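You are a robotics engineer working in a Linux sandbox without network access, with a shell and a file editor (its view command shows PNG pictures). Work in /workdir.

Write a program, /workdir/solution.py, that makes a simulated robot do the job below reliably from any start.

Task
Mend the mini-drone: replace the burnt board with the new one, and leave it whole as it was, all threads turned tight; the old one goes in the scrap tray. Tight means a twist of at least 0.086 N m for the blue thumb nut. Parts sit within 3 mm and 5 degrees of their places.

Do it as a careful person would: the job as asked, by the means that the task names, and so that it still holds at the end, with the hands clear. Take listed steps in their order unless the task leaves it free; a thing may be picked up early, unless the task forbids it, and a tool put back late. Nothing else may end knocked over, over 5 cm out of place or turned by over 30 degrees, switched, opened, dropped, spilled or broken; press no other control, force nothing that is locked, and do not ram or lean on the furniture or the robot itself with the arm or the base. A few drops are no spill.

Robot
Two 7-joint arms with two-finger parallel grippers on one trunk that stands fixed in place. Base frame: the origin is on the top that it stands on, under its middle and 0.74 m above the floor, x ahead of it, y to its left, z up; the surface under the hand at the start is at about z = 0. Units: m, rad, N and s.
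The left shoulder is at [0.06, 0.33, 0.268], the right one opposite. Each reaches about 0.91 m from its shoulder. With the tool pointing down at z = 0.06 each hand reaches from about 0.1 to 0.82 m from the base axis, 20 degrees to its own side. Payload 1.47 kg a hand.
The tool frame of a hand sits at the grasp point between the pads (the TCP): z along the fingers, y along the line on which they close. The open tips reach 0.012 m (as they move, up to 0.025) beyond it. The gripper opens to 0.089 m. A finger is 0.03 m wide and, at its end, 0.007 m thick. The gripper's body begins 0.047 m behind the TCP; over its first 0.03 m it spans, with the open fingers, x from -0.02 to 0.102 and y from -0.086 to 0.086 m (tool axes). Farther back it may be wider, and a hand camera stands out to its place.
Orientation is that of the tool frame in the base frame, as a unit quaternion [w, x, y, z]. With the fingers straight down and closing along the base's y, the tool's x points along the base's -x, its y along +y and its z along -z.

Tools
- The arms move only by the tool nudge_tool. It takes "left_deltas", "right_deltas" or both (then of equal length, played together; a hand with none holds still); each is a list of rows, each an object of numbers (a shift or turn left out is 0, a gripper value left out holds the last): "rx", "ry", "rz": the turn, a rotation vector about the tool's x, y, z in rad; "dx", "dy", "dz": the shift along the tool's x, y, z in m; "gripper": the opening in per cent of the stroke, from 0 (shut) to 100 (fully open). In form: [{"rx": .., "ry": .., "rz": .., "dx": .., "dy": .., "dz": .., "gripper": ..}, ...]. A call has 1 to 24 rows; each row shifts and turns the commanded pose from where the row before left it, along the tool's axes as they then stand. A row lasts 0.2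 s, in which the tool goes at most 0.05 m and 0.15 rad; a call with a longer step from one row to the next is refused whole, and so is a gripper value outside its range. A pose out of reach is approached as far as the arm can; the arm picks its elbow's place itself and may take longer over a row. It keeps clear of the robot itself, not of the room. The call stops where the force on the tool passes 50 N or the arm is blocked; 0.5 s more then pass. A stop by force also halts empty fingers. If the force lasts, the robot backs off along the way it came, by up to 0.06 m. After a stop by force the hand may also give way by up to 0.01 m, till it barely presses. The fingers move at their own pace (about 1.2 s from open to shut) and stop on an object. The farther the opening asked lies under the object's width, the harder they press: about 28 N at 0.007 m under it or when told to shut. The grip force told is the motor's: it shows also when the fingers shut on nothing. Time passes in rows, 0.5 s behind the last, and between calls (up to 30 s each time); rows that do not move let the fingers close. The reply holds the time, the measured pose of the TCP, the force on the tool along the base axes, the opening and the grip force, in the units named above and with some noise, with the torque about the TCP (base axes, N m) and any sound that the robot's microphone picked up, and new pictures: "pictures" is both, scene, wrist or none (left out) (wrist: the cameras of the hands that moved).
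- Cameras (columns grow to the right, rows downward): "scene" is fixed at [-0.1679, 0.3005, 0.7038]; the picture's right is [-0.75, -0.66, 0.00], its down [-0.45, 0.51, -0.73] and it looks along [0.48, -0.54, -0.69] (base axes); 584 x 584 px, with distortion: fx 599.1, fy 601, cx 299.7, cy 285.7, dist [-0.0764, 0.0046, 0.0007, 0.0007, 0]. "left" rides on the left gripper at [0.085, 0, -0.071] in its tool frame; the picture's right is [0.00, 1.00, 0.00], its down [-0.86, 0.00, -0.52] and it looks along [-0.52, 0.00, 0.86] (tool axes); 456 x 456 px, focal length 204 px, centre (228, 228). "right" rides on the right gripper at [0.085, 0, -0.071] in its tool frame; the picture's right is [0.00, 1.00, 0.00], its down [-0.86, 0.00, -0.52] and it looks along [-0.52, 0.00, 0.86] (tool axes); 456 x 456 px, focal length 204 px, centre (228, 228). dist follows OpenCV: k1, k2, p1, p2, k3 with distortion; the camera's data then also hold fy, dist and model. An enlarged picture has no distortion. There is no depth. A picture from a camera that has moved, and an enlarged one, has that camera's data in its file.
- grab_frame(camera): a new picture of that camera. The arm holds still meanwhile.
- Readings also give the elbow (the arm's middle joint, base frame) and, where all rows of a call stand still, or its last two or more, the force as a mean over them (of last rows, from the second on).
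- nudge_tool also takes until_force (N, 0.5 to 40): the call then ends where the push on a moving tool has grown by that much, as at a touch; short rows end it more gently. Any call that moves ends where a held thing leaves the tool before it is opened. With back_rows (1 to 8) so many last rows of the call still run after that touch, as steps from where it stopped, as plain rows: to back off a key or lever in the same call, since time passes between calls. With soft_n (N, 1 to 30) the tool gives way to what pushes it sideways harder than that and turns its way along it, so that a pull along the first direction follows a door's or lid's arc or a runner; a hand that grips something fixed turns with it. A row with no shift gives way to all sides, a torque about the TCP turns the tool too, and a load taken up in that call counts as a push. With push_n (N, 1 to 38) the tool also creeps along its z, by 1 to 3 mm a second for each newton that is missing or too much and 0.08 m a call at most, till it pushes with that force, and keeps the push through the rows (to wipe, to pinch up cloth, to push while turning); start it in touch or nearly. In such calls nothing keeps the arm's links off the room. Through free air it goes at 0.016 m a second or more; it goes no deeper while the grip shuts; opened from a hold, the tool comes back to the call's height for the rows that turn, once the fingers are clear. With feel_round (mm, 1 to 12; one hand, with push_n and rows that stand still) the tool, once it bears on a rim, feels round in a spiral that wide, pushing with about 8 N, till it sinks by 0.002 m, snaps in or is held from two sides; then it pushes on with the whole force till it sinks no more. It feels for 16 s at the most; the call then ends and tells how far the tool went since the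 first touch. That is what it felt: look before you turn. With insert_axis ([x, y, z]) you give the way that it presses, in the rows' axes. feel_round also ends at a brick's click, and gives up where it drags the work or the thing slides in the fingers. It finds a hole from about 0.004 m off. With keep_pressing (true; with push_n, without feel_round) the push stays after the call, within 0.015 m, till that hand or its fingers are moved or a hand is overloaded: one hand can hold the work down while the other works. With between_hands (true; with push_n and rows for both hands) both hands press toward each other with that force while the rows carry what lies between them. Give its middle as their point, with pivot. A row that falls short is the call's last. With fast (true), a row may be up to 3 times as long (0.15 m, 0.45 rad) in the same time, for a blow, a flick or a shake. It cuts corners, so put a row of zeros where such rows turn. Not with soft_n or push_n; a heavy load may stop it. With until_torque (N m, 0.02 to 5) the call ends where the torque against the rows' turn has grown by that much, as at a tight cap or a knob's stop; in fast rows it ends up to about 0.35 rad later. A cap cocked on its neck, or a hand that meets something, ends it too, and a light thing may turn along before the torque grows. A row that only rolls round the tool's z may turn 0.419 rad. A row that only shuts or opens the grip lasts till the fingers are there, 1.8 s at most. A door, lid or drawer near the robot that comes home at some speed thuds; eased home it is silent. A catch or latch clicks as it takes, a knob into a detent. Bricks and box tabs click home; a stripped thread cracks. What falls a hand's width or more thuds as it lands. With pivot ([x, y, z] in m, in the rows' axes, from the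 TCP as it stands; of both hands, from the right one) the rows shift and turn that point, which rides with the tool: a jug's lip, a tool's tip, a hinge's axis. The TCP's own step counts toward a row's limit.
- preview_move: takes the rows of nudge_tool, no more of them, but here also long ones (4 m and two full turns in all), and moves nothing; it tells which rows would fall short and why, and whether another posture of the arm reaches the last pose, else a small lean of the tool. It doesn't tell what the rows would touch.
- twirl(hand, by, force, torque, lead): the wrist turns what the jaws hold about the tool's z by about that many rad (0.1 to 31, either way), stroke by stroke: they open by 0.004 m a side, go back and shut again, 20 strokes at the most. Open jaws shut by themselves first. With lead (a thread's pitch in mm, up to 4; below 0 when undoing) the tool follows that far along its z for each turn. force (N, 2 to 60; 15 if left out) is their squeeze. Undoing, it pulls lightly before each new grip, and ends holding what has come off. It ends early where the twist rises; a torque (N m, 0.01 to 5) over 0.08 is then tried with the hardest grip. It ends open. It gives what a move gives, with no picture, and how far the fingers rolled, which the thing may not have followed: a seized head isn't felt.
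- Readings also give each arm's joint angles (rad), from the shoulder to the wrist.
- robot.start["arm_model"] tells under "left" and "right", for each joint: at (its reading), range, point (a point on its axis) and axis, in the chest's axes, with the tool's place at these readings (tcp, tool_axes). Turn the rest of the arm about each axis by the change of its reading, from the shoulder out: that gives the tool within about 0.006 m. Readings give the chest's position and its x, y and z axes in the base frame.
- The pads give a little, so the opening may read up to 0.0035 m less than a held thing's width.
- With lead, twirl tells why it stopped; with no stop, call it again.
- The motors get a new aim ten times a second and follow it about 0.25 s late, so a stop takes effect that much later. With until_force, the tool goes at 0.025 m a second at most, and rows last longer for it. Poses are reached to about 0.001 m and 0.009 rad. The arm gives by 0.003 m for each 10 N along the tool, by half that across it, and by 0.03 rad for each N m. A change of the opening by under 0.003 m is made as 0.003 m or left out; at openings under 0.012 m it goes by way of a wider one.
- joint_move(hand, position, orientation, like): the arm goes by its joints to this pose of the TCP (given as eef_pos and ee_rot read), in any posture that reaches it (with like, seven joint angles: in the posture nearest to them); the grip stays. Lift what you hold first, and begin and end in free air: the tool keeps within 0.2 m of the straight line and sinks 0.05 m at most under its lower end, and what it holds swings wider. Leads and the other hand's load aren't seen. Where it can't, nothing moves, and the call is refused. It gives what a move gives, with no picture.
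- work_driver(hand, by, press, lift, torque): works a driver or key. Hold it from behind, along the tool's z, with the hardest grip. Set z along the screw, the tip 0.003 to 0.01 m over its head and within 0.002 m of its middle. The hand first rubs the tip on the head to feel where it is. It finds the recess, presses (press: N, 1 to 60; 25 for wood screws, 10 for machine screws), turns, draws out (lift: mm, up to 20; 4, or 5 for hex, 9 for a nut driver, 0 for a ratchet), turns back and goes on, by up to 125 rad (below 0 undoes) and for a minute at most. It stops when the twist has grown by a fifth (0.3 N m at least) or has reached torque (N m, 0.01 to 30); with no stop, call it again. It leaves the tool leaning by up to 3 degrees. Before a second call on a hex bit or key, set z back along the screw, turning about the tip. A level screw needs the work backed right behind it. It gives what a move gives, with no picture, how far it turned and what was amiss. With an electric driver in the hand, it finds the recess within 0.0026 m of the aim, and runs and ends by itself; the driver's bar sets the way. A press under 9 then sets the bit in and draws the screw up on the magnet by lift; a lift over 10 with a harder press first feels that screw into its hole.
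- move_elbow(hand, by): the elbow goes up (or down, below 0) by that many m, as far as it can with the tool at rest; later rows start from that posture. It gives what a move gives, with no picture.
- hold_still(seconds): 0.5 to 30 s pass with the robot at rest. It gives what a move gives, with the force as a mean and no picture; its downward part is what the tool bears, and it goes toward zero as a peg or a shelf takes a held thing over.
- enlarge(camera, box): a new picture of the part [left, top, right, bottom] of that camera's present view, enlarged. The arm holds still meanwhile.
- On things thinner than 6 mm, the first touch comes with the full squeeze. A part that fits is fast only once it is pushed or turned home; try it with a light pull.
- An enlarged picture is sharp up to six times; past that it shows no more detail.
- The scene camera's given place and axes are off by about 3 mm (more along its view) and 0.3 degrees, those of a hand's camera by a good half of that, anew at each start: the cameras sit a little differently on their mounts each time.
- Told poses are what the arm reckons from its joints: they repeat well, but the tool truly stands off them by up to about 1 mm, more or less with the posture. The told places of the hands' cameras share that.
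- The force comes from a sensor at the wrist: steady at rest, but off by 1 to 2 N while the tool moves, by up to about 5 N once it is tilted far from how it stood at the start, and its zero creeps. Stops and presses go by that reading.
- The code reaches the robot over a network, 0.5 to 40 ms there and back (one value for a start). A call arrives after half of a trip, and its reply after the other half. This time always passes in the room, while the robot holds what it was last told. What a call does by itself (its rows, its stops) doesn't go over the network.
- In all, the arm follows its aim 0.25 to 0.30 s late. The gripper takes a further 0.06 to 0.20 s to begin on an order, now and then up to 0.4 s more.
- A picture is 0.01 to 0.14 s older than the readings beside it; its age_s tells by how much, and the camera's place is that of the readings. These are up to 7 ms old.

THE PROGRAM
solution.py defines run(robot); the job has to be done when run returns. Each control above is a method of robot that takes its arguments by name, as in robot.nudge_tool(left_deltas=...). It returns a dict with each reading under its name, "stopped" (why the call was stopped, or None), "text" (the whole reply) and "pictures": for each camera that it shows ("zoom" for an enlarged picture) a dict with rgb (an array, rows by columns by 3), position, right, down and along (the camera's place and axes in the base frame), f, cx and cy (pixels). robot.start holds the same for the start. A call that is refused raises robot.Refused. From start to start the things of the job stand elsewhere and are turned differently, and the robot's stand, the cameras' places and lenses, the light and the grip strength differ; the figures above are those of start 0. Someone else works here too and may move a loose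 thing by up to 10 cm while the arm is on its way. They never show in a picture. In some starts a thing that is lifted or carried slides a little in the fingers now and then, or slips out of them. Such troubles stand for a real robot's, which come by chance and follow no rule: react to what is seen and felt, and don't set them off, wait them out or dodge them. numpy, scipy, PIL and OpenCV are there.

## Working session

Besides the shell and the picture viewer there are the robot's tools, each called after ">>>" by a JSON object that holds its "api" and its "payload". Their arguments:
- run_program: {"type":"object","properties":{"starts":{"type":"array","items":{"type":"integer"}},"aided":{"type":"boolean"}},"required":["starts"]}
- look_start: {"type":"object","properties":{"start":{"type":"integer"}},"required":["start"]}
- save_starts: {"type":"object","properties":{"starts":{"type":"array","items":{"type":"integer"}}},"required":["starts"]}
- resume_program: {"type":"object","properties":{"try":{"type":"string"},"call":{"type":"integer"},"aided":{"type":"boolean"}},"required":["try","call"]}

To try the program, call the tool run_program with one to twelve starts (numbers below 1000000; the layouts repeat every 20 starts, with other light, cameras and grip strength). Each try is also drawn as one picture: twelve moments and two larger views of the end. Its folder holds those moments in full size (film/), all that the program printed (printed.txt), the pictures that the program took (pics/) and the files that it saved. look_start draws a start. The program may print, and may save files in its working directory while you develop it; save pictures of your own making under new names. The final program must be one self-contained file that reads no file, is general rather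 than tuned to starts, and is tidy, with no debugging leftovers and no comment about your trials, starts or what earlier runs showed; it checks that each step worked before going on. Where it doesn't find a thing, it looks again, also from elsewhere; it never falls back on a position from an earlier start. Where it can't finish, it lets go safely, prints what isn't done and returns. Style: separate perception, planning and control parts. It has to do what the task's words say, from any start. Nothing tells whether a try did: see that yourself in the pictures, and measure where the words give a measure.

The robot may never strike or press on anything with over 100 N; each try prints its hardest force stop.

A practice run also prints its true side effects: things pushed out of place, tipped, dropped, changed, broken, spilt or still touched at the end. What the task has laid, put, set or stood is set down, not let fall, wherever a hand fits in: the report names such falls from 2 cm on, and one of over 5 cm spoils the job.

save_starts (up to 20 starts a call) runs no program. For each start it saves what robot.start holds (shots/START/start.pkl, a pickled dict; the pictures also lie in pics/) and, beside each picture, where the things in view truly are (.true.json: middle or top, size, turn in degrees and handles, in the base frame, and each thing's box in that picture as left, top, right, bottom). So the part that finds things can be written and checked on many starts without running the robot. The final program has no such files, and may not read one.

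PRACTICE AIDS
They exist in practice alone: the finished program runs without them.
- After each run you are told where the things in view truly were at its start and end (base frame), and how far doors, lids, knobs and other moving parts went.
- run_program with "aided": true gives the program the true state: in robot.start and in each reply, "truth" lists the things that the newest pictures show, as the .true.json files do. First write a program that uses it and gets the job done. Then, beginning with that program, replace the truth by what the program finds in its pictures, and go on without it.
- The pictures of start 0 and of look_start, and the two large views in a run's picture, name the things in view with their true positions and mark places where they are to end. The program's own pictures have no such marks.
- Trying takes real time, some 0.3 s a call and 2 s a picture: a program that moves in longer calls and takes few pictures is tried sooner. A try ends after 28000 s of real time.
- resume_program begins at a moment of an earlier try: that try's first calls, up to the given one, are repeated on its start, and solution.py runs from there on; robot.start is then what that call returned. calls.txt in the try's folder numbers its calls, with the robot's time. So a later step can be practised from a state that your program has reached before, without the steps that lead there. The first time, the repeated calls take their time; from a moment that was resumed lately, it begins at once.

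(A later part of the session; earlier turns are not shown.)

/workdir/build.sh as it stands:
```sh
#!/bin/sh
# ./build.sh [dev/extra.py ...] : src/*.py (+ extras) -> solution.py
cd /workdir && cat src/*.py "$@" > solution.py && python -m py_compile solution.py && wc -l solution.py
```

```bash
cd /workdir; cat src/70_job.py
```

```text
# ======================================================================================
# The job
# ======================================================================================

TIGHT = 0.11              # N m; the twist that a nut has to bear, with a margin over what is asked
ATTEMPTS = 8              # at each step


class Repair:
    """The steps of the job."""

    def __init__(self, robot):
        self.helper = Helper(robot)
        self.hand = Hand(robot)
        self.bench = Bench(self.hand)
        self.inspected = False

    def steps_left(self):
        """The steps that are still to do, in their order, as (name, action, parts)."""
        bench, steps = self.bench, []
        if not self.hand.mount.any():
            steps.append(("look over the table", self.look_over, ()))
        if bench.old_board.state != SCRAPPED:
            steps += [(f"take off the {part.name}", self.take_off, (part,))
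                      for part in (*bench.nuts, bench.canopy) if part.state != ASIDE]
            steps.append(("scrap the burnt board", self.scrap, (bench.old_board,)))
        steps += [(f"put on the {part.name}", self.put_on, (part,)) for part in (bench.new_board, bench.canopy, *bench.nuts)
                  if not (part.mounted and bench.new_board.mounted)]
        steps += [(f"tighten the {nut.name}", self.tighten, (nut,)) for nut in bench.nuts if not nut.tight]
        return steps + [("inspect the drone", self.inspect, ())] * (not self.inspected)

    def look_over(self):
        self.helper.stow()
        self.bench.survey()
        self.bench.calibrate()

    # ---- taking and laying down

    def first_in_reach(self, poses):
        return next((tool for tool in poses[:80] if self.hand.can_reach(tool @ pose([0, 0, -0.055]), tool)), None)

    def close_in(self, part, poses):
        """Bring the open fingers around a part, at the first of the poses that the arm can take."""
        hand = self.hand
        tool = self.first_in_reach(poses)
        if tool is None:
            raise Setback(f"the {part.name} is out of reach")
        hand.open(part.opening)
        hand.go(tool @ pose([0, 0, -0.055]))
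        tool = self.bench.confirm(part) @ tool
        hand.go(tool @ pose([0, 0, -0.004 - part.model.size[2] + part.tip_height]))
        if hand.feel(tool[:3, 3] - hand.aim[:3, 3]):
            if hand.pose[2, 3] - tool[2, 3] > 0.003:
                raise Setback(f"the fingers met something by the {part.name}")
            hand.shift([0, 0, 0.001])

    def pick(self, part):
        hand, bench = self.hand, self.bench
        if part.mounted:
            bench.find_drone()
            self.close_in(part, mounted_grasps(part, bench.around(part)))
        else:
            bench.find(part)
            self.close_in(part, (righting_grasps if part.toppled else grasps)(part, bench.around(part)))
        if part.model is NUT and part.mounted:
            self.unscrew(part)
        grip = held_as(part, hand.pose)
        if not hand.shut_on(part):
            raise Setback(f"the fingers missed the {part.name}")
        lift = np.array([0, 0, part.entry + 0.005]) if part.mounted else -0.04 * hand.pose[:3, 2]
        hand.take(part, grip)
        bench.check_grip()
        hand.shift(lift, stride=0.008)

    def lower(self, tool, above, force=3.0):
        """Lower the load onto its place from that height; gives how far above the place it stopped."""
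        hand = self.hand
        hand.go(raised(tool, above))
        hand.feel([0, 0, -above - 0.005], force)
        return hand.pose[2, 3] - tool[2, 3]

    def let_go(self, state):
        hand, part = self.hand, self.hand.load
        part.pose, part.state = hand.pose @ hand.grip, state
        hand.open(part.opening)
        hand.shift(-0.04 * hand.pose[:3, 2])

    def lay_aside(self, part):
        """Stand the load on a bare place near the drone. The nuts leave the best place to the canopy."""
        hand, bench = self.hand, self.bench
        layout, near, yaw, shunned = bench.around(part), bench.drone[:2, 3], tool_yaw(hand.pose), []
        if bench.canopy.mounted and bench.old_board.mounted:
            foot = inverse(plain_grasp(bench.canopy, np.eye(4)))
            shunned = [(tool[:2, 3], 0.065) for tool in parking_poses(bench.canopy, foot, yaw, layout, near, [])[:1]]
        for _ in range(8):
            foot = footing(part, hand.grip)
            poses = parking_poses(part, foot, yaw, layout, near, shunned)[:12]
            if not poses:
                break
            tool = self.first_in_reach(poses)
            spot = (poses[0] if tool is None else tool) @ foot
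            shunned.append((spot[:2, 3], 0.02))
            if tool is None:
                continue
            hand.go(raised(tool, 0.045))
            doubt = 0.005 if bench.check_grip() < np.inf else 0.011      # of the height at which it touches down
            tool = spot @ inverse(footing(part, hand.grip))
            if not hand.feel([0, 0, -0.03], force=6, stride=0.005) and self.lower(tool, 0.012) < doubt:
                self.let_go(ASIDE)
                part.pose = level([*part.middle[:2], 0], yaw_of(spot))
                return
            hand.shift([0, 0, 0.04])
        raise Setback(f"there is no room for the {part.name}")

    def take_off(self, part):
        if not self.hand.load:
            self.pick(part)
        self.lay_aside(part)

    def lay_in_tray(self, part):
        hand, bench = self.hand, self.bench
        if not hand.load:
            self.pick(part)
        tray = bench.find_tray()
        bench.check_grip()
        tool = self.first_in_reach(tray_poses(tray, hand.grip, bench.around(part)))
        if tool is None:
            raise Setback("the scrap tray is out of reach")
        if self.lower(tool, 0.025) > 0.008:
            raise Setback(f"the {part.name} met the tray's rim")
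        self.let_go(ASTRAY)

    def scrap(self, part):
        if part.state != ASTRAY or not self.bench.in_tray(part):
            self.lay_in_tray(part)
            if not self.bench.in_tray(part):
                raise Setback(f"the {part.name} isn't seen in the tray")
        part.state = SCRAPPED

    # ---- putting together

    def take_square(self, part):
        """Get a part into a hold that fits between the studs; from any other it is laid down and taken again."""
        hand = self.hand
        for _ in range(4):
            if not hand.load:
                self.pick(part)
            seen = self.bench.check_grip() < np.inf
            if seen and hand.grip[2, 2] < -0.94 and abs(hand.grip[1, 1]) > 0.99 and abs(hand.grip[0, 3]) < 0.018:
                return
            self.lay_aside(part)
            hand.raise_elbow()
        raise Setback(f"the {part.name} can't be taken square")

    def put_on(self, part):
        hand, bench = self.hand, self.bench
        self.take_square(part)

        def seat():
            frame = bench.drone @ part.seat
            if part.model is NUT:
                frame = level(frame[:3, 3], easy_yaw(frame[:3, 3]) - tool_yaw(inverse(hand.grip)))
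            return frame @ inverse(hand.grip)

        bench.find_drone(tool_yaw(seat()))
        part.rise = THREAD_LENGTH * (part.model is NUT)
        for across in np.array([[0, 0, 0], [1, 0, 0], [-1, 0, 0], [0, 1, 0], [0, -1, 0]]) * 0.9 * MM:
            hand.go(raised(seat(), part.entry + 0.008))
            if bench.check_grip() == np.inf:
                raise Setback(f"the {part.name} has shifted in the fingers")
            tool = raised(seat() @ pose(across), part.rise)
            height = self.lower(tool, part.entry - part.rise + 0.003)
            if height > part.leeway:
                hand.feel([0, 0, -height - 0.004], force=6)
                height = hand.pose[2, 3] - tool[2, 3]
            if -0.003 < height < part.leeway:
                self.let_go(MOUNTED)
                return self.check_seat(part)
            if height < 0:
                break
        hand.shift([0, 0, part.entry + 0.012], stride=0.008)
        raise Setback(f"the {part.name} doesn't go onto its seat")

    def check_seat(self, part):
        aside, above, askew = self.bench.seat_error(part)
        play = 1 if part.model is NUT else 2.5          # the others hide the plate, which may have moved under them
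        if aside > 0.002 * play or above > part.rise + 0.0025 or askew > np.radians(4) * play:
            part.state = ASTRAY
            raise Setback(f"the {part.name} doesn't sit in its place")

    # ---- threads

    def stroke(self, nut, angle, bearing, pace=ROLL_ROW, **options):
        """Grip the nut, bear on it and turn it, following its thread; tells whether the turn was stopped."""
        hand = self.hand
        if not hand.shut_on(nut):
            raise Setback(f"the fingers missed the {nut.name}")
        wrist = wrist_angle(hand.aim)
        stopped = hand.play([{"dz": bearing * GIVE}] + rolls(angle, pace), **options)
        nut.rise = float(np.clip(nut.rise + (wrist_angle(hand.aim) - wrist) * THREAD_LEAD, 0, THREAD_LENGTH))
        nut.pose = level([*hand.pose[:2, 3], (self.bench.drone @ nut.seat)[2, 3] + nut.rise], 0)
        hand.play([{"dz": float(hand.aim[2, 3] - plain_grasp(nut, nut.pose)[2, 3])}])
        return stopped is not None

    def unscrew(self, nut):
        """Turn the nut off its thread, till it can be lifted without the drone. Bearing on it keeps the drone still."""
        hand = self.hand
        low, high = hand.roll_room(-WRIST_SWEEP, WRIST_SWEEP)
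        for _ in range(int(80 / max(high - low, 1.0))):
            hand.roll_to(low, nut.opening)
            may_be_off = nut.rise == THREAD_LENGTH
            if may_be_off:
                hand.rest()
            unladen = hand.force[2]
            self.stroke(nut, low - high, bearing=10)
            if may_be_off and hand.pull() > unladen - 1.0:
                return
        raise Setback(f"the {nut.name} doesn't come off")

    def screw_down(self, nut, low, high):
        """Run the nut down its thread till it meets the canopy, and turn it tight there."""
        hand, stops = self.hand, 0
        low, high = hand.roll_room(low, high)
        for _ in range(int(70 / max(high - low, 1.0))):
            hand.roll_to(high, nut.opening)
            near = nut.rise < 0.0012
            stopped = self.stroke(nut, high - low, bearing=5, pace=0.22 if near else ROLL_ROW, until_torque=0.09)
            stops = (stops + 1) * stopped
            if stops > (0 if near else 1):
                hand.roll_to(high - 0.2, nut.opening)
                if hand.twirl(TIGHT + 0.04):
                    hand.roll_to(high - 0.2, nut.opening)
                    nut.tight = hand.shut_on(nut) and hand.meets(TIGHT)
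            if nut.tight:
                nut.rise = 0.0
                return hand.open(nut.opening)
        raise Setback(f"the {nut.name} doesn't get tight")

    def tighten(self, nut):
        bench = self.bench
        if self.helper.tool is None:
            views = bench.find_drone()
            if nut.rise == THREAD_LENGTH and recognise(views, nut, nut.pose, LYING) is None:
                nut.state = ASTRAY
                raise Setback(f"the {nut.name} isn't on its stud")
            self.stand_aside()
            self.helper.hold_down(steadying_poses(bench.drone, bench.around(), self.helper.used)[:12])
        low, high = free_sweep(nut, self.helper.tool)
        self.close_in(nut, [screwing_grasp(nut, wrist) for wrist in np.linspace(high, low, 6)])
        self.screw_down(nut, low, high)
        self.hand.shift([0, 0, 0.055])

    def stand_aside(self):
        """Make room for the right hand."""
        place = self.bench.drone[:3, 3] + [0, 0.17, 0.15]
        self.hand.go(tool_pose(place, easy_yaw(place) + wrist_angle(self.hand.pose)))

    def release_drone(self):
        if self.helper.tool is not None:
            self.stand_aside()
            self.helper.stow()

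    def inspect(self):
        """See that canopy and nuts sit in their places."""
        self.release_drone()
        self.bench.find_drone()
        for nut in self.bench.nuts:
            aside, above, _ = self.bench.seat_error(nut)
            if aside > 0.002 or above > 0.0025:
                nut.tight = False
                raise Setback(f"the {nut.name} doesn't sit on the canopy")
        self.inspected = True

    # ---- after a setback, and at the end

    def back_off(self):
        hand = self.hand
        if not hand.load:
            hand.open(hand.width + 0.008)
        hand.rise(CRUISE)
        self.release_drone()

    def start_afresh(self):
        """Free the hand and look over the table again."""
        self.hand.unwind()
        if self.hand.load:
            self.lay_aside(self.hand.load)
        self.bench.survey()

    def finish(self):
        """Set down what is still held, and leave the work."""
        hand = self.hand
        try:
            self.back_off()
            if hand.load:
                self.lay_aside(hand.load)
        except (Trouble, hand.robot.Refused):
            if hand.load:
                hand.feel([0, 0, -hand.pose[2, 3]], stride=0.004)
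                self.let_go(ASTRAY)
        hand.rise(0.2)


def run(robot):
    repair = Repair(robot)
    setbacks = collections.Counter()
    while repair.steps_left():
        name, action, parts = repair.steps_left()[0]
        try:
            if setbacks[name]:
                repair.back_off()
            repair.hand.raise_elbow()
            if setbacks[name] and setbacks[name] % 2 == 0:
                repair.start_afresh()
            action(*parts)
            print("done:", name)
        except (Trouble, robot.Refused) as trouble:
            print(f"{name}: {trouble}")
            setbacks[name] += 1
            if setbacks[name] >= ATTEMPTS:
                print("not done:", ", ".join(step[0] for step in repair.steps_left()))
                break
    repair.finish()
```

```bash
cd /workdir; ./build.sh; tail -22 solution.py; grep -n "open(\|pickle\|truth" solution.py | grep -v "hand.open\|self.open\|def open" | head
```

```text
1870 solution.py


def run(robot):
    repair = Repair(robot)
    setbacks = collections.Counter()
    while repair.steps_left():
        name, action, parts = repair.steps_left()[0]
        try:
            if setbacks[name]:
                repair.back_off()
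            repair.hand.raise_elbow()
            if setbacks[name] and setbacks[name] % 2 == 0:
                repair.start_afresh()
            action(*parts)
            print("done:", name)
        except (Trouble, robot.Refused) as trouble:
            print(f"{name}: {trouble}")
            setbacks[name] += 1
            if setbacks[name] >= ATTEMPTS:
                print("not done:", ", ".join(step[0] for step in repair.steps_left()))
                break
    repair.finish()
```

>>> {"api": "run_program", "payload": {"starts": [100,101,102,103,104,105,106,107,108,109,110,111]}}

```text
start 100: the program ran to its end; ended at 807 s after 497 calls; force stops 0; side effects: none; picture: runs/027_start100/film.png
truly, at the start (base frame, m): ducted frame middle [0.204, -0.113, 0.03], turned -78.0 degrees; new board middle [0.353, -0.087, 0.005], turned 112.0 degrees; drone canopy middle [0.205, -0.113, 0.043], turned -78.0 degrees; blue thumb nut middle [0.174, -0.119, 0.059], turned -78.0 degrees; blue thumb nut middle [0.235, -0.106, 0.059], turned -78.0 degrees; burnt board middle [0.205, -0.113, 0.038], turned -78.0 degrees; scrap tray top [0.23, -0.3, 0.004], turned -93.0 degrees; mini-drone leaflet middle [0.525, -0.149, 0.133], turned -94.0 degrees; scrap tray middle [0.23, -0.3, 0.011], turned -93.0 degrees; spares pad middle [0.23, 0.06, 0.004], turned -86.0 degrees; lithium cell middle [0.381, 0.193, 0.041], turned -90.0 degrees; lithium cell middle [0.329, 0.193, 0.041], turned -90.0 degrees; lithium cell middle [0.381, 0.245, 0.041], turned -90.0 degrees; lithium cell middle [0.329, 0.245, 0.041], turned -90.0 degrees; red socket cap middle [0.243, 0.21, 0.014], turned -90.0 degrees; cell stand middle [0.355, 0.245, 0.009], turned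 -90.0 degrees
truly, at the end (base frame, m): ducted frame middle [0.207, -0.111, 0.03], turned -75.0 degrees; new board middle [0.209, -0.112, 0.038], turned -75.0 degrees; drone canopy middle [0.209, -0.111, 0.043], turned -75.0 degrees; blue thumb nut middle [0.178, -0.119, 0.059], turned -53.0 degrees; blue thumb nut middle [0.238, -0.103, 0.059], turned 9.0 degrees; burnt board middle [0.229, -0.3, 0.009], turned -93.0 degrees; scrap tray top [0.23, -0.3, 0.004], turned -93.0 degrees; spares pad middle [0.23, 0.06, 0.004], turned -86.0 degrees; scrap tray middle [0.23, -0.3, 0.011], turned -93.0 degrees; mini-drone leaflet middle [0.525, -0.149, 0.133], turned -94.0 degrees; lithium cell middle [0.329, 0.193, 0.041], turned -90.0 degrees; red socket cap middle [0.243, 0.21, 0.014], turned -90.0 degrees; lithium cell middle [0.381, 0.193, 0.041], turned -90.0 degrees; brass thumb nut middle [0.187, 0.21, 0.012], turned 90.0 degrees; lithium cell middle [0.329, 0.245, 0.041], turned -90.0 degrees; small parts board middle [0.215, 0.245, 0.01], turned -90.0 degrees
done: look over the table
done: take off the first nut
done: take off the second nut
done: take off the canopy
done: scrap the burnt board
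done: put on the new board
done: put on the canopy
done: put on the first nut
done: put on the second nut
done: tighten the first nut
done: tighten the second nut
done: inspect the drone

start 101: the program ran to its end; ended at 798 s after 497 calls; force stops 0; side effects: none; picture: runs/027_start101/film.png
truly, at the start (base frame, m): ducted frame middle [0.184, -0.179, 0.03], turned -92.0 degrees; new board middle [0.264, 0.024, 0.01], turned 142.0 degrees; drone canopy middle [0.185, -0.179, 0.043], turned -92.0 degrees; blue thumb nut middle [0.154, -0.177, 0.059], turned -92.0 degrees; blue thumb nut middle [0.216, -0.18, 0.059], turned -92.0 degrees; burnt board middle [0.185, -0.179, 0.038], turned -92.0 degrees; scrap tray top [0.23, -0.35, 0.004], turned -93.0 degrees; mini-drone leaflet middle [0.543, -0.164, 0.133], turned -89.0 degrees; scrap tray middle [0.23, -0.35, 0.011], turned -93.0 degrees; spares pad middle [0.312, -0.004, 0.004], turned -108.0 degrees; lithium cell middle [0.381, 0.143, 0.041], turned -90.0 degrees; lithium cell middle [0.329, 0.143, 0.041], turned -90.0 degrees; lithium cell middle [0.381, 0.195, 0.041], turned -90.0 degrees; lithium cell middle [0.329, 0.195, 0.041], turned -90.0 degrees; cell stand middle [0.355, 0.195, 0.009], turned -90.0 degrees; lithium cell middle [0.381, 0.247, 0.041], turned -90.0 degrees
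truly, at the end (base frame, m): ducted frame middle [0.183, -0.18, 0.03], turned -88.0 degrees; new board middle [0.184, -0.18, 0.038], turned -88.0 degrees; drone canopy middle [0.183, -0.18, 0.043], turned -88.0 degrees; blue thumb nut middle [0.153, -0.182, 0.059], turned -14.0 degrees; blue thumb nut middle [0.215, -0.179, 0.059], turned -45.0 degrees; burnt board middle [0.229, -0.354, 0.009], turned -93.0 degrees; scrap tray top [0.23, -0.35, 0.004], turned -93.0 degrees; scrap tray middle [0.23, -0.35, 0.011], turned -93.0 degrees; spares pad middle [0.312, -0.004, 0.004], turned -108.0 degrees; mini-drone leaflet middle [0.543, -0.164, 0.133], turned -89.0 degrees; lithium cell middle [0.329, 0.143, 0.041], turned -90.0 degrees; red socket cap middle [0.243, 0.16, 0.014], turned -90.0 degrees; brass thumb nut middle [0.187, 0.16, 0.012], turned 90.0 degrees; lithium cell middle [0.381, 0.143, 0.041], turned -90.0 degrees; lithium cell middle [0.329, 0.195, 0.041], turned -90.0 degrees; small parts board middle [0.215, 0.195, 0.01], turned -90.0 degrees
done: look over the table
done: take off the first nut
done: take off the second nut
done: take off the canopy
done: scrap the burnt board
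done: put on the new board
done: put on the canopy
done: put on the first nut
done: put on the second nut
done: tighten the first nut
done: tighten the second nut
done: inspect the drone

start 102: the program ran to its end; ended at 831 s after 528 calls; force stops 0; side effects: none; picture: runs/027_start102/film.png
truly, at the start (base frame, m): ducted frame middle [0.352, -0.105, 0.03], turned -82.0 degrees; new board middle [0.176, -0.166, 0.005], turned 26.0 degrees; drone canopy middle [0.353, -0.105, 0.043], turned -82.0 degrees; blue thumb nut middle [0.322, -0.109, 0.059], turned -82.0 degrees; blue thumb nut middle [0.384, -0.1, 0.059], turned -82.0 degrees; burnt board middle [0.353, -0.105, 0.038], turned -82.0 degrees; scrap tray top [0.23, -0.3, 0.004], turned -93.0 degrees; mini-drone leaflet middle [0.569, -0.115, 0.133], turned -90.0 degrees; scrap tray middle [0.23, -0.3, 0.011], turned -93.0 degrees; lithium cell middle [0.381, 0.193, 0.041], turned -90.0 degrees; lithium cell middle [0.329, 0.193, 0.041], turned -90.0 degrees; lithium cell middle [0.381, 0.245, 0.041], turned -90.0 degrees; lithium cell middle [0.329, 0.245, 0.041], turned -90.0 degrees; cell stand middle [0.355, 0.245, 0.009], turned -90.0 degrees; lithium cell middle [0.381, 0.297, 0.041], turned -90.0 degrees; spares pad middle [0.23, 0.06, 0.004], turned -86.0 degrees
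truly, at the end (base frame, m): ducted frame middle [0.352, -0.106, 0.03], turned -81.0 degrees; new board middle [0.352, -0.106, 0.038], turned -81.0 degrees; drone canopy middle [0.353, -0.106, 0.043], turned -81.0 degrees; blue thumb nut middle [0.322, -0.111, 0.059], turned -43.0 degrees; blue thumb nut middle [0.383, -0.101, 0.059], turned -93.0 degrees; burnt board middle [0.229, -0.301, 0.009], turned -93.0 degrees; scrap tray top [0.23, -0.3, 0.004], turned -93.0 degrees; mini-drone leaflet middle [0.569, -0.115, 0.133], turned -90.0 degrees; spares pad middle [0.23, 0.06, 0.004], turned -86.0 degrees; scrap tray middle [0.23, -0.3, 0.011], turned -93.0 degrees; lithium cell middle [0.381, 0.193, 0.041], turned -90.0 degrees; lithium cell middle [0.329, 0.193, 0.041], turned -90.0 degrees; lithium cell middle [0.381, 0.245, 0.041], turned -90.0 degrees; lithium cell middle [0.329, 0.245, 0.041], turned -90.0 degrees; red socket cap middle [0.243, 0.21, 0.014], turned -90.0 degrees; cell stand middle [0.355, 0.245, 0.009], turned -90.0 degrees
done: look over the table
done: take off the first nut
done: take off the second nut
done: take off the canopy
done: scrap the burnt board
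done: put on the new board
done: put on the canopy
done: put on the first nut
put on the second nut: the fingers missed the second nut
done: put on the second nut
done: tighten the first nut
done: tighten the second nut
done: inspect the drone

start 103: the program ran to its end; ended at 483 s after 282 calls; force stops 3, the hardest at 63 N; side effects: pack cap was pushed out of place; picture: runs/027_start103/film.png
truly, at the start (base frame, m): ducted frame middle [0.237, -0.117, 0.03], turned -91.0 degrees; new board middle [0.202, 0.12, 0.013], turned 38.0 degrees; drone canopy middle [0.238, -0.117, 0.043], turned -91.0 degrees; blue thumb nut middle [0.207, -0.117, 0.059], turned -91.0 degrees; blue thumb nut middle [0.269, -0.118, 0.059], turned -91.0 degrees; burnt board middle [0.238, -0.117, 0.038], turned -91.0 degrees; scrap tray top [0.23, -0.3, 0.004], turned -93.0 degrees; mini-drone leaflet middle [0.509, -0.219, 0.133], turned -77.0 degrees; lithium cell middle [0.381, 0.193, 0.041], turned -90.0 degrees; lithium cell middle [0.329, 0.193, 0.041], turned -90.0 degrees; scrap tray middle [0.23, -0.3, 0.011], turned -93.0 degrees; lithium cell middle [0.381, 0.245, 0.041], turned -90.0 degrees; lithium cell middle [0.329, 0.245, 0.041], turned -90.0 degrees; spares pad middle [0.217, 0.087, 0.004], turned -102.0 degrees; cell stand middle [0.355, 0.245, 0.009], turned -90.0 degrees; lithium cell middle [0.381, 0.297, 0.041], turned -90.0 degrees
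truly, at the end (base frame, m): ducted frame middle [0.36, 0.108, 0.042], turned -142.0 degrees; new board middle [0.186, 0.12, 0.013], turned 47.0 degrees; drone canopy middle [0.217, 0.219, 0.016], turned 175.0 degrees; blue thumb nut middle [0.338, -0.24, 0.006], turned 15.0 degrees; blue thumb nut middle [0.42, 0.056, 0.006], turned 72.0 degrees; burnt board middle [0.362, 0.105, 0.049], turned -142.0 degrees; scrap tray top [0.23, -0.301, 0.004], turned -93.0 degrees; mini-drone leaflet middle [0.512, -0.26, 0.133], turned -73.0 degrees; spares pad middle [0.204, 0.089, 0.004], turned -93.0 degrees; scrap tray middle [0.23, -0.301, 0.011], turned -93.0 degrees; lithium cell middle [0.317, 0.232, 0.041], turned -89.0 degrees; lithium cell middle [0.37, 0.244, 0.043], turned -89.0 degrees
done: look over the table
done: take off the first nut
done: take off the second nut
done: take off the canopy
scrap the burnt board: the arm didn't get through: stopped in row 4 (left hand): the force on the tool passed its limit at 56 N (the readings are from after the stop); the commanded pose is now the measured one
scrap the burnt board: the arm didn't get through: stopped in row 3 (left hand): the force on the tool passed its limit at 63 N (the readings are from after the stop); the commanded pose is now the measured one
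scrap the burnt board: the arm didn't get through: stopped in row 15 (left hand): the force on the tool passed its limit at 56 N (the readings are from after the stop); the commanded pose is now the measured one
scrap the burnt board: the burnt board slipped out of the fingers
scrap the burnt board: the scrap tray isn't in view
scrap the burnt board: the scrap tray isn't in view
scrap the burnt board: the burnt board slipped out of the fingers
scrap the burnt board: the drone isn't in view
not done: scrap the burnt board, put on the new board, put on the canopy, put on the first nut, put on the second nut, tighten the first nut, tighten the second nut, inspect the drone

start 104: the program ran to its end; ended at 852 s after 539 calls; force stops 0; side effects: none; picture: runs/027_start104/film.png
truly, at the start (base frame, m): ducted frame middle [0.188, -0.147, 0.03], turned -90.0 degrees; new board middle [0.074, 0.039, 0.011], turned -17.0 degrees; drone canopy middle [0.189, -0.147, 0.043], turned -90.0 degrees; blue thumb nut middle [0.158, -0.147, 0.059], turned -90.0 degrees; blue thumb nut middle [0.22, -0.147, 0.059], turned -90.0 degrees; burnt board middle [0.189, -0.147, 0.038], turned -90.0 degrees; scrap tray top [0.18, -0.35, 0.004], turned -93.0 degrees; mini-drone leaflet middle [0.461, -0.208, 0.133], turned -93.0 degrees; lithium cell middle [0.331, 0.143, 0.041], turned -90.0 degrees; lithium cell middle [0.279, 0.143, 0.041], turned -90.0 degrees; lithium cell middle [0.331, 0.195, 0.041], turned -90.0 degrees; scrap tray middle [0.18, -0.35, 0.011], turned -93.0 degrees; lithium cell middle [0.279, 0.195, 0.041], turned -90.0 degrees; cell stand middle [0.305, 0.195, 0.009], turned -90.0 degrees; spares pad middle [0.121, 0.048,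 0.004], turned -89.0 degrees; red socket cap middle [0.193, 0.16, 0.014], turned -90.0 degrees
truly, at the end (base frame, m): ducted frame middle [0.19, -0.146, 0.03], turned -87.0 degrees; new board middle [0.191, -0.147, 0.038], turned -87.0 degrees; drone canopy middle [0.19, -0.147, 0.043], turned -87.0 degrees; blue thumb nut middle [0.16, -0.148, 0.059], turned -70.0 degrees; blue thumb nut middle [0.222, -0.145, 0.059], turned -30.0 degrees; burnt board middle [0.199, -0.351, 0.009], turned -93.0 degrees; scrap tray top [0.18, -0.35, 0.004], turned -93.0 degrees; mini-drone leaflet middle [0.461, -0.208, 0.133], turned -93.0 degrees; scrap tray middle [0.18, -0.35, 0.011], turned -93.0 degrees; spares pad middle [0.121, 0.048, 0.004], turned -89.0 degrees; lithium cell middle [0.279, 0.143, 0.041], turned -90.0 degrees; lithium cell middle [0.331, 0.143, 0.041], turned -90.0 degrees; red socket cap middle [0.193, 0.16, 0.014], turned -90.0 degrees; brass thumb nut middle [0.137, 0.16, 0.012], turned 90.0 degrees; lithium cell middle [0.279, 0.195, 0.041], turned -90.0 degrees; lithium cell middle [0.331, 0.195, 0.041], turned -90.0 degrees
done: look over the table
done: take off the first nut
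done: take off the second nut
done: take off the canopy
done: scrap the burnt board
done: put on the new board
done: put on the canopy
done: put on the first nut
done: put on the second nut
done: tighten the first nut
done: tighten the second nut
done: inspect the drone

start 105: the program ran to its end; ended at 810 s after 505 calls; force stops 0; side effects: none; picture: runs/027_start105/film.png
truly, at the start (base frame, m): ducted frame middle [0.211, -0.162, 0.03], turned -98.0 degrees; new board middle [0.458, -0.169, 0.005], turned -76.0 degrees; drone canopy middle [0.212, -0.162, 0.043], turned -98.0 degrees; blue thumb nut middle [0.181, -0.158, 0.059], turned -98.0 degrees; blue thumb nut middle [0.243, -0.166, 0.059], turned -98.0 degrees; scrap tray top [0.28, -0.35, 0.004], turned -93.0 degrees; mini-drone leaflet middle [0.61, -0.151, 0.133], turned -89.0 degrees; lithium cell middle [0.431, 0.143, 0.041], turned -90.0 degrees; scrap tray middle [0.28, -0.35, 0.011], turned -93.0 degrees; lithium cell middle [0.379, 0.143, 0.041], turned -90.0 degrees; spares pad middle [0.28, 0.01, 0.004], turned -86.0 degrees; lithium cell middle [0.431, 0.195, 0.041], turned -90.0 degrees; lithium cell middle [0.379, 0.195, 0.041], turned -90.0 degrees; cell stand middle [0.405, 0.195, 0.009], turned -90.0 degrees; red socket cap middle [0.293, 0.16, 0.014], turned -90.0 degrees; lithium cell middle [0.431, 0.247, 0.041], turned -90.0 degrees
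truly, at the end (base frame, m): ducted frame middle [0.213, -0.161, 0.03], turned -96.0 degrees; new board middle [0.213, -0.161, 0.038], turned -96.0 degrees; drone canopy middle [0.214, -0.161, 0.043], turned -96.0 degrees; blue thumb nut middle [0.183, -0.158, 0.059], turned -44.0 degrees; blue thumb nut middle [0.244, -0.164, 0.059], turned -21.0 degrees; burnt board middle [0.281, -0.33, 0.009], turned 177.0 degrees; scrap tray top [0.28, -0.35, 0.004], turned -93.0 degrees; spares pad middle [0.28, 0.01, 0.004], turned -86.0 degrees; scrap tray middle [0.28, -0.35, 0.011], turned -93.0 degrees; lithium cell middle [0.379, 0.143, 0.041], turned -90.0 degrees; brass thumb nut middle [0.237, 0.16, 0.012], turned 90.0 degrees; mini-drone leaflet middle [0.61, -0.151, 0.133], turned -89.0 degrees; red socket cap middle [0.293, 0.16, 0.014], turned -90.0 degrees; lithium cell middle [0.431, 0.143, 0.041], turned -90.0 degrees; small parts board middle [0.265, 0.195, 0.01], turned -90.0 degrees; lithium cell middle [0.379, 0.195, 0.041], turned -90.0 degrees
done: look over the table
done: take off the first nut
done: take off the second nut
done: take off the canopy
done: scrap the burnt board
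done: put on the new board
done: put on the canopy
done: put on the first nut
done: put on the second nut
done: tighten the first nut
done: tighten the second nut
done: inspect the drone

start 106: the program ran to its end; ended at 788 s after 494 calls; force stops 0; side effects: none; picture: runs/027_start106/film.png
truly, at the start (base frame, m): ducted frame middle [0.236, -0.102, 0.03], turned -89.0 degrees; new board middle [0.374, -0.105, 0.005], turned 124.0 degrees; drone canopy middle [0.237, -0.102, 0.043], turned -89.0 degrees; blue thumb nut middle [0.206, -0.103, 0.059], turned -89.0 degrees; blue thumb nut middle [0.268, -0.102, 0.059], turned -89.0 degrees; burnt board middle [0.237, -0.102, 0.038], turned -89.0 degrees; scrap tray top [0.23, -0.3, 0.004], turned -93.0 degrees; mini-drone leaflet middle [0.548, -0.091, 0.133], turned -86.0 degrees; scrap tray middle [0.23, -0.3, 0.011], turned -93.0 degrees; lithium cell middle [0.381, 0.193, 0.041], turned -90.0 degrees; lithium cell middle [0.329, 0.193, 0.041], turned -90.0 degrees; lithium cell middle [0.381, 0.245, 0.041], turned -90.0 degrees; lithium cell middle [0.329, 0.245, 0.041], turned -90.0 degrees; spares pad middle [0.23, 0.06, 0.004], turned -86.0 degrees; cell stand middle [0.355, 0.245, 0.009], turned -90.0 degrees; lithium cell middle [0.381, 0.297, 0.041], turned -90.0 degrees
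truly, at the end (base frame, m): ducted frame middle [0.236, -0.101, 0.03], turned -86.0 degrees; new board middle [0.237, -0.101, 0.038], turned -86.0 degrees; drone canopy middle [0.237, -0.1, 0.043], turned -86.0 degrees; blue thumb nut middle [0.206, -0.103, 0.059], turned -25.0 degrees; blue thumb nut middle [0.268, -0.098, 0.059], turned -28.0 degrees; burnt board middle [0.23, -0.3, 0.009], turned -93.0 degrees; scrap tray top [0.23, -0.3, 0.004], turned -93.0 degrees; spares pad middle [0.23, 0.06, 0.004], turned -86.0 degrees; scrap tray middle [0.23, -0.3, 0.011], turned -93.0 degrees; mini-drone leaflet middle [0.548, -0.091, 0.133], turned -86.0 degrees; lithium cell middle [0.329, 0.193, 0.041], turned -90.0 degrees; lithium cell middle [0.381, 0.193, 0.041], turned -90.0 degrees; red socket cap middle [0.243, 0.21, 0.014], turned -90.0 degrees; brass thumb nut middle [0.187, 0.21, 0.012], turned 90.0 degrees; lithium cell middle [0.329, 0.245, 0.041], turned -90.0 degrees; lithium cell middle [0.381, 0.245, 0.041], turned -90.0 degrees
done: look over the table
done: take off the first nut
done: take off the second nut
done: take off the canopy
done: scrap the burnt board
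done: put on the new board
done: put on the canopy
done: put on the first nut
done: put on the second nut
done: tighten the first nut
done: tighten the second nut
done: inspect the drone

start 107: the program ran to its end; ended at 810 s after 496 calls; force stops 0; side effects: none; picture: runs/027_start107/film.png
truly, at the start (base frame, m): ducted frame middle [0.267, -0.113, 0.03], turned -101.0 degrees; new board middle [0.399, 0.062, 0.005], turned 116.0 degrees; drone canopy middle [0.268, -0.113, 0.043], turned -101.0 degrees; blue thumb nut middle [0.237, -0.107, 0.059], turned -101.0 degrees; blue thumb nut middle [0.298, -0.119, 0.059], turned -101.0 degrees; burnt board middle [0.268, -0.113, 0.038], turned -101.0 degrees; scrap tray top [0.28, -0.3, 0.004], turned -93.0 degrees; mini-drone leaflet middle [0.568, -0.152, 0.133], turned -82.0 degrees; scrap tray middle [0.28, -0.3, 0.011], turned -93.0 degrees; lithium cell middle [0.431, 0.193, 0.041], turned -90.0 degrees; lithium cell middle [0.379, 0.193, 0.041], turned -90.0 degrees; spares pad middle [0.28, 0.06, 0.004], turned -86.0 degrees; lithium cell middle [0.431, 0.245, 0.041], turned -90.0 degrees; lithium cell middle [0.379, 0.245, 0.041], turned -90.0 degrees; cell stand middle [0.405, 0.245, 0.009], turned -90.0 degrees; red socket cap middle [0.293, 0.21, 0.014], turned -90.0 degrees
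truly, at the end (base frame, m): ducted frame middle [0.268, -0.114, 0.03], turned -99.0 degrees; new board middle [0.269, -0.115, 0.038], turned -99.0 degrees; drone canopy middle [0.268, -0.114, 0.043], turned -99.0 degrees; blue thumb nut middle [0.238, -0.109, 0.059], turned 31.0 degrees; blue thumb nut middle [0.299, -0.119, 0.059], turned -121.0 degrees; burnt board middle [0.281, -0.3, 0.009], turned 177.0 degrees; scrap tray top [0.28, -0.3, 0.004], turned -93.0 degrees; scrap tray middle [0.28, -0.3, 0.011], turned -93.0 degrees; spares pad middle [0.28, 0.06, 0.004], turned -86.0 degrees; mini-drone leaflet middle [0.568, -0.152, 0.133], turned -82.0 degrees; lithium cell middle [0.379, 0.193, 0.041], turned -90.0 degrees; lithium cell middle [0.431, 0.193, 0.041], turned -90.0 degrees; red socket cap middle [0.293, 0.21, 0.014], turned -90.0 degrees; brass thumb nut middle [0.237, 0.21, 0.012], turned 90.0 degrees; lithium cell middle [0.379, 0.245, 0.041], turned -90.0 degrees; small parts board middle [0.265, 0.245, 0.01], turned -90.0 degrees
done: look over the table
done: take off the first nut
done: take off the second nut
done: take off the canopy
done: scrap the burnt board
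done: put on the new board
done: put on the canopy
done: put on the first nut
done: put on the second nut
done: tighten the first nut
done: tighten the second nut
done: inspect the drone

start 108: the program ran to its end; ended at 828 s after 517 calls; force stops 0; side effects: none; picture: runs/027_start108/film.png
truly, at the start (base frame, m): ducted frame middle [0.288, -0.127, 0.03], turned -93.0 degrees; new board middle [0.148, 0.02, 0.013], turned -42.0 degrees; drone canopy middle [0.289, -0.127, 0.043], turned -93.0 degrees; blue thumb nut middle [0.258, -0.126, 0.059], turned -93.0 degrees; blue thumb nut middle [0.32, -0.129, 0.059], turned -93.0 degrees; burnt board middle [0.289, -0.127, 0.038], turned -93.0 degrees; scrap tray top [0.23, -0.3, 0.004], turned -93.0 degrees; mini-drone leaflet middle [0.564, -0.056, 0.133], turned -91.0 degrees; scrap tray middle [0.23, -0.3, 0.011], turned -93.0 degrees; lithium cell middle [0.381, 0.193, 0.041], turned -90.0 degrees; lithium cell middle [0.329, 0.193, 0.041], turned -90.0 degrees; spares pad middle [0.167, 0.046, 0.004], turned -93.0 degrees; lithium cell middle [0.381, 0.245, 0.041], turned -90.0 degrees; lithium cell middle [0.329, 0.245, 0.041], turned -90.0 degrees; red socket cap middle [0.243, 0.21, 0.014], turned -90.0 degrees; cell stand middle [0.355, 0.245, 0.009], turned -90.0 degrees
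truly, at the end (base frame, m): ducted frame middle [0.288, -0.13, 0.03], turned -91.0 degrees; new board middle [0.289, -0.13, 0.038], turned -91.0 degrees; drone canopy middle [0.289, -0.13, 0.043], turned -91.0 degrees; blue thumb nut middle [0.258, -0.129, 0.059], turned -3.0 degrees; blue thumb nut middle [0.32, -0.13, 0.059], turned -28.0 degrees; burnt board middle [0.227, -0.3, 0.009], turned -93.0 degrees; scrap tray top [0.23, -0.3, 0.004], turned -93.0 degrees; scrap tray middle [0.23, -0.3, 0.011], turned -93.0 degrees; mini-drone leaflet middle [0.564, -0.056, 0.133], turned -91.0 degrees; spares pad middle [0.167, 0.046, 0.004], turned -93.0 degrees; lithium cell middle [0.329, 0.193, 0.041], turned -90.0 degrees; lithium cell middle [0.381, 0.193, 0.041], turned -90.0 degrees; red socket cap middle [0.243, 0.21, 0.014], turned -90.0 degrees; lithium cell middle [0.329, 0.245, 0.041], turned -90.0 degrees; brass thumb nut middle [0.187, 0.21, 0.012], turned 90.0 degrees; lithium cell middle [0.381, 0.245, 0.041], turned -90.0 degrees
done: look over the table
done: take off the first nut
done: take off the second nut
take off the canopy: the canopy slipped out of the fingers
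done: take off the canopy
done: scrap the burnt board
done: put on the new board
done: put on the canopy
done: put on the first nut
done: put on the second nut
done: tighten the first nut
done: tighten the second nut
done: inspect the drone

start 109: the program ran to its end; ended at 845 s after 518 calls; force stops 0; side effects: none; picture: runs/027_start109/film.png
truly, at the start (base frame, m): ducted frame middle [0.207, -0.162, 0.03], turned -80.0 degrees; new board middle [0.249, -0.001, 0.011], turned -155.0 degrees; drone canopy middle [0.208, -0.162, 0.043], turned -80.0 degrees; blue thumb nut middle [0.177, -0.167, 0.059], turned -80.0 degrees; blue thumb nut middle [0.238, -0.157, 0.059], turned -80.0 degrees; burnt board middle [0.208, -0.162, 0.038], turned -80.0 degrees; scrap tray top [0.28, -0.35, 0.004], turned -93.0 degrees; mini-drone leaflet middle [0.531, -0.173, 0.133], turned -99.0 degrees; lithium cell middle [0.379, 0.143, 0.041], turned -90.0 degrees; lithium cell middle [0.431, 0.143, 0.041], turned -90.0 degrees; spares pad middle [0.29, 0.023, 0.004], turned -68.0 degrees; scrap tray middle [0.28, -0.35, 0.011], turned -93.0 degrees; lithium cell middle [0.379, 0.195, 0.041], turned -90.0 degrees; lithium cell middle [0.431, 0.195, 0.041], turned -90.0 degrees; red socket cap middle [0.293, 0.16, 0.014], turned -90.0 degrees; cell stand middle [0.405, 0.195, 0.009], turned -90.0 degrees
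truly, at the end (base frame, m): ducted frame middle [0.208, -0.164, 0.03], turned -78.0 degrees; new board middle [0.208, -0.164, 0.038], turned -78.0 degrees; drone canopy middle [0.208, -0.163, 0.043], turned -78.0 degrees; blue thumb nut middle [0.178, -0.17, 0.059], turned 36.0 degrees; blue thumb nut middle [0.239, -0.157, 0.059], turned -4.0 degrees; burnt board middle [0.281, -0.33, 0.009], turned 177.0 degrees; scrap tray top [0.28, -0.35, 0.004], turned -93.0 degrees; spares pad middle [0.29, 0.023, 0.004], turned -68.0 degrees; scrap tray middle [0.28, -0.35, 0.011], turned -93.0 degrees; mini-drone leaflet middle [0.531, -0.173, 0.133], turned -99.0 degrees; lithium cell middle [0.379, 0.143, 0.041], turned -90.0 degrees; brass thumb nut middle [0.237, 0.16, 0.012], turned 90.0 degrees; red socket cap middle [0.293, 0.16, 0.014], turned -90.0 degrees; lithium cell middle [0.431, 0.143, 0.041], turned -90.0 degrees; small parts board middle [0.265, 0.195, 0.01], turned -90.0 degrees; lithium cell middle [0.379, 0.195, 0.041], turned -90.0 degrees
done: look over the table
done: take off the first nut
done: take off the second nut
done: take off the canopy
done: scrap the burnt board
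done: put on the new board
done: put on the canopy
done: put on the first nut
done: put on the second nut
done: tighten the first nut
done: tighten the second nut
done: inspect the drone

start 110: the program ran to its end; ended at 810 s after 504 calls; force stops 0; side effects: none; picture: runs/027_start110/film.png
truly, at the start (base frame, m): ducted frame middle [0.244, -0.125, 0.03], turned -84.0 degrees; new board middle [0.104, 0.06, 0.005], turned 97.0 degrees; drone canopy middle [0.245, -0.125, 0.043], turned -84.0 degrees; blue thumb nut middle [0.214, -0.128, 0.059], turned -84.0 degrees; blue thumb nut middle [0.276, -0.121, 0.059], turned -84.0 degrees; burnt board middle [0.245, -0.125, 0.038], turned -84.0 degrees; scrap tray top [0.23, -0.3, 0.004], turned -93.0 degrees; mini-drone leaflet middle [0.541, -0.186, 0.133], turned -87.0 degrees; scrap tray middle [0.23, -0.3, 0.011], turned -93.0 degrees; lithium cell middle [0.381, 0.193, 0.041], turned -90.0 degrees; spares pad middle [0.23, 0.06, 0.004], turned -86.0 degrees; cell stand middle [0.355, 0.245, 0.009], turned -90.0 degrees
truly, at the end (base frame, m): ducted frame middle [0.24, -0.116, 0.03], turned -84.0 degrees; new board middle [0.242, -0.116, 0.038], turned -85.0 degrees; drone canopy middle [0.241, -0.116, 0.043], turned -84.0 degrees; blue thumb nut middle [0.21, -0.119, 0.059], turned -62.0 degrees; blue thumb nut middle [0.272, -0.113, 0.059], turned -33.0 degrees; burnt board middle [0.229, -0.3, 0.009], turned -93.0 degrees; scrap tray top [0.23, -0.3, 0.004], turned -93.0 degrees; spares pad middle [0.23, 0.06, 0.004], turned -86.0 degrees; scrap tray middle [0.23, -0.3, 0.011], turned -93.0 degrees; mini-drone leaflet middle [0.541, -0.186, 0.133], turned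 -87.0 degrees; lithium cell middle [0.329, 0.193, 0.041], turned -90.0 degrees; lithium cell middle [0.381, 0.193, 0.041], turned -90.0 degrees; red socket cap middle [0.243, 0.21, 0.014], turned -90.0 degrees; brass thumb nut middle [0.187, 0.21, 0.012], turned 90.0 degrees; lithium cell middle [0.329, 0.245, 0.041], turned -90.0 degrees; lithium cell middle [0.381, 0.245, 0.041], turned -90.0 degrees
done: look over the table
done: take off the first nut
done: take off the second nut
done: take off the canopy
done: scrap the burnt board
done: put on the new board
done: put on the canopy
done: put on the first nut
done: put on the second nut
done: tighten the first nut
done: tighten the second nut
done: inspect the drone

start 111: the program ran to its end; ended at 840 s after 523 calls; force stops 0; side effects: none; picture: runs/027_start111/film.png
truly, at the start (base frame, m): ducted frame middle [0.267, -0.115, 0.03], turned -98.0 degrees; new board middle [0.139, 0.111, 0.011], turned 121.0 degrees; drone canopy middle [0.268, -0.115, 0.043], turned -98.0 degrees; blue thumb nut middle [0.237, -0.111, 0.059], turned -98.0 degrees; blue thumb nut middle [0.299, -0.12, 0.059], turned -98.0 degrees; burnt board middle [0.268, -0.115, 0.038], turned -98.0 degrees; scrap tray top [0.23, -0.3, 0.004], turned -93.0 degrees; mini-drone leaflet middle [0.55, -0.087, 0.133], turned -93.0 degrees; scrap tray middle [0.23, -0.3, 0.011], turned -93.0 degrees; lithium cell middle [0.381, 0.193, 0.041], turned -90.0 degrees; lithium cell middle [0.329, 0.193, 0.041], turned -90.0 degrees; lithium cell middle [0.381, 0.245, 0.041], turned -90.0 degrees; lithium cell middle [0.329, 0.245, 0.041], turned -90.0 degrees; cell stand middle [0.355, 0.245, 0.009], turned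 -90.0 degrees; lithium cell middle [0.381, 0.297, 0.041], turned -90.0 degrees; spares pad middle [0.192, 0.098, 0.004], turned -72.0 degrees
truly, at the end (base frame, m): ducted frame middle [0.265, -0.112, 0.03], turned -95.0 degrees; new board middle [0.267, -0.113, 0.038], turned -95.0 degrees; drone canopy middle [0.267, -0.113, 0.043], turned -95.0 degrees; blue thumb nut middle [0.235, -0.11, 0.059], turned -92.0 degrees; blue thumb nut middle [0.297, -0.115, 0.059], turned -65.0 degrees; burnt board middle [0.228, -0.301, 0.009], turned -93.0 degrees; scrap tray top [0.23, -0.3, 0.004], turned -93.0 degrees; mini-drone leaflet middle [0.55, -0.087, 0.133], turned -93.0 degrees; scrap tray middle [0.23, -0.3, 0.011], turned -93.0 degrees; spares pad middle [0.192, 0.099, 0.004], turned -72.0 degrees; lithium cell middle [0.329, 0.193, 0.041], turned -90.0 degrees; lithium cell middle [0.381, 0.193, 0.041], turned -90.0 degrees; red socket cap middle [0.243, 0.21, 0.014], turned -90.0 degrees; brass thumb nut middle [0.187, 0.21, 0.012], turned 90.0 degrees; lithium cell middle [0.329, 0.245, 0.041], turned -90.0 degrees; lithium cell middle [0.381, 0.245, 0.041], turned -90.0 degrees
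done: look over the table
done: take off the first nut
done: take off the second nut
done: take off the canopy
done: scrap the burnt board
put on the new board: the new board slipped out of the fingers
done: put on the new board
done: put on the canopy
done: put on the first nut
done: put on the second nut
done: tighten the first nut
done: tighten the second nut
done: inspect the drone
```

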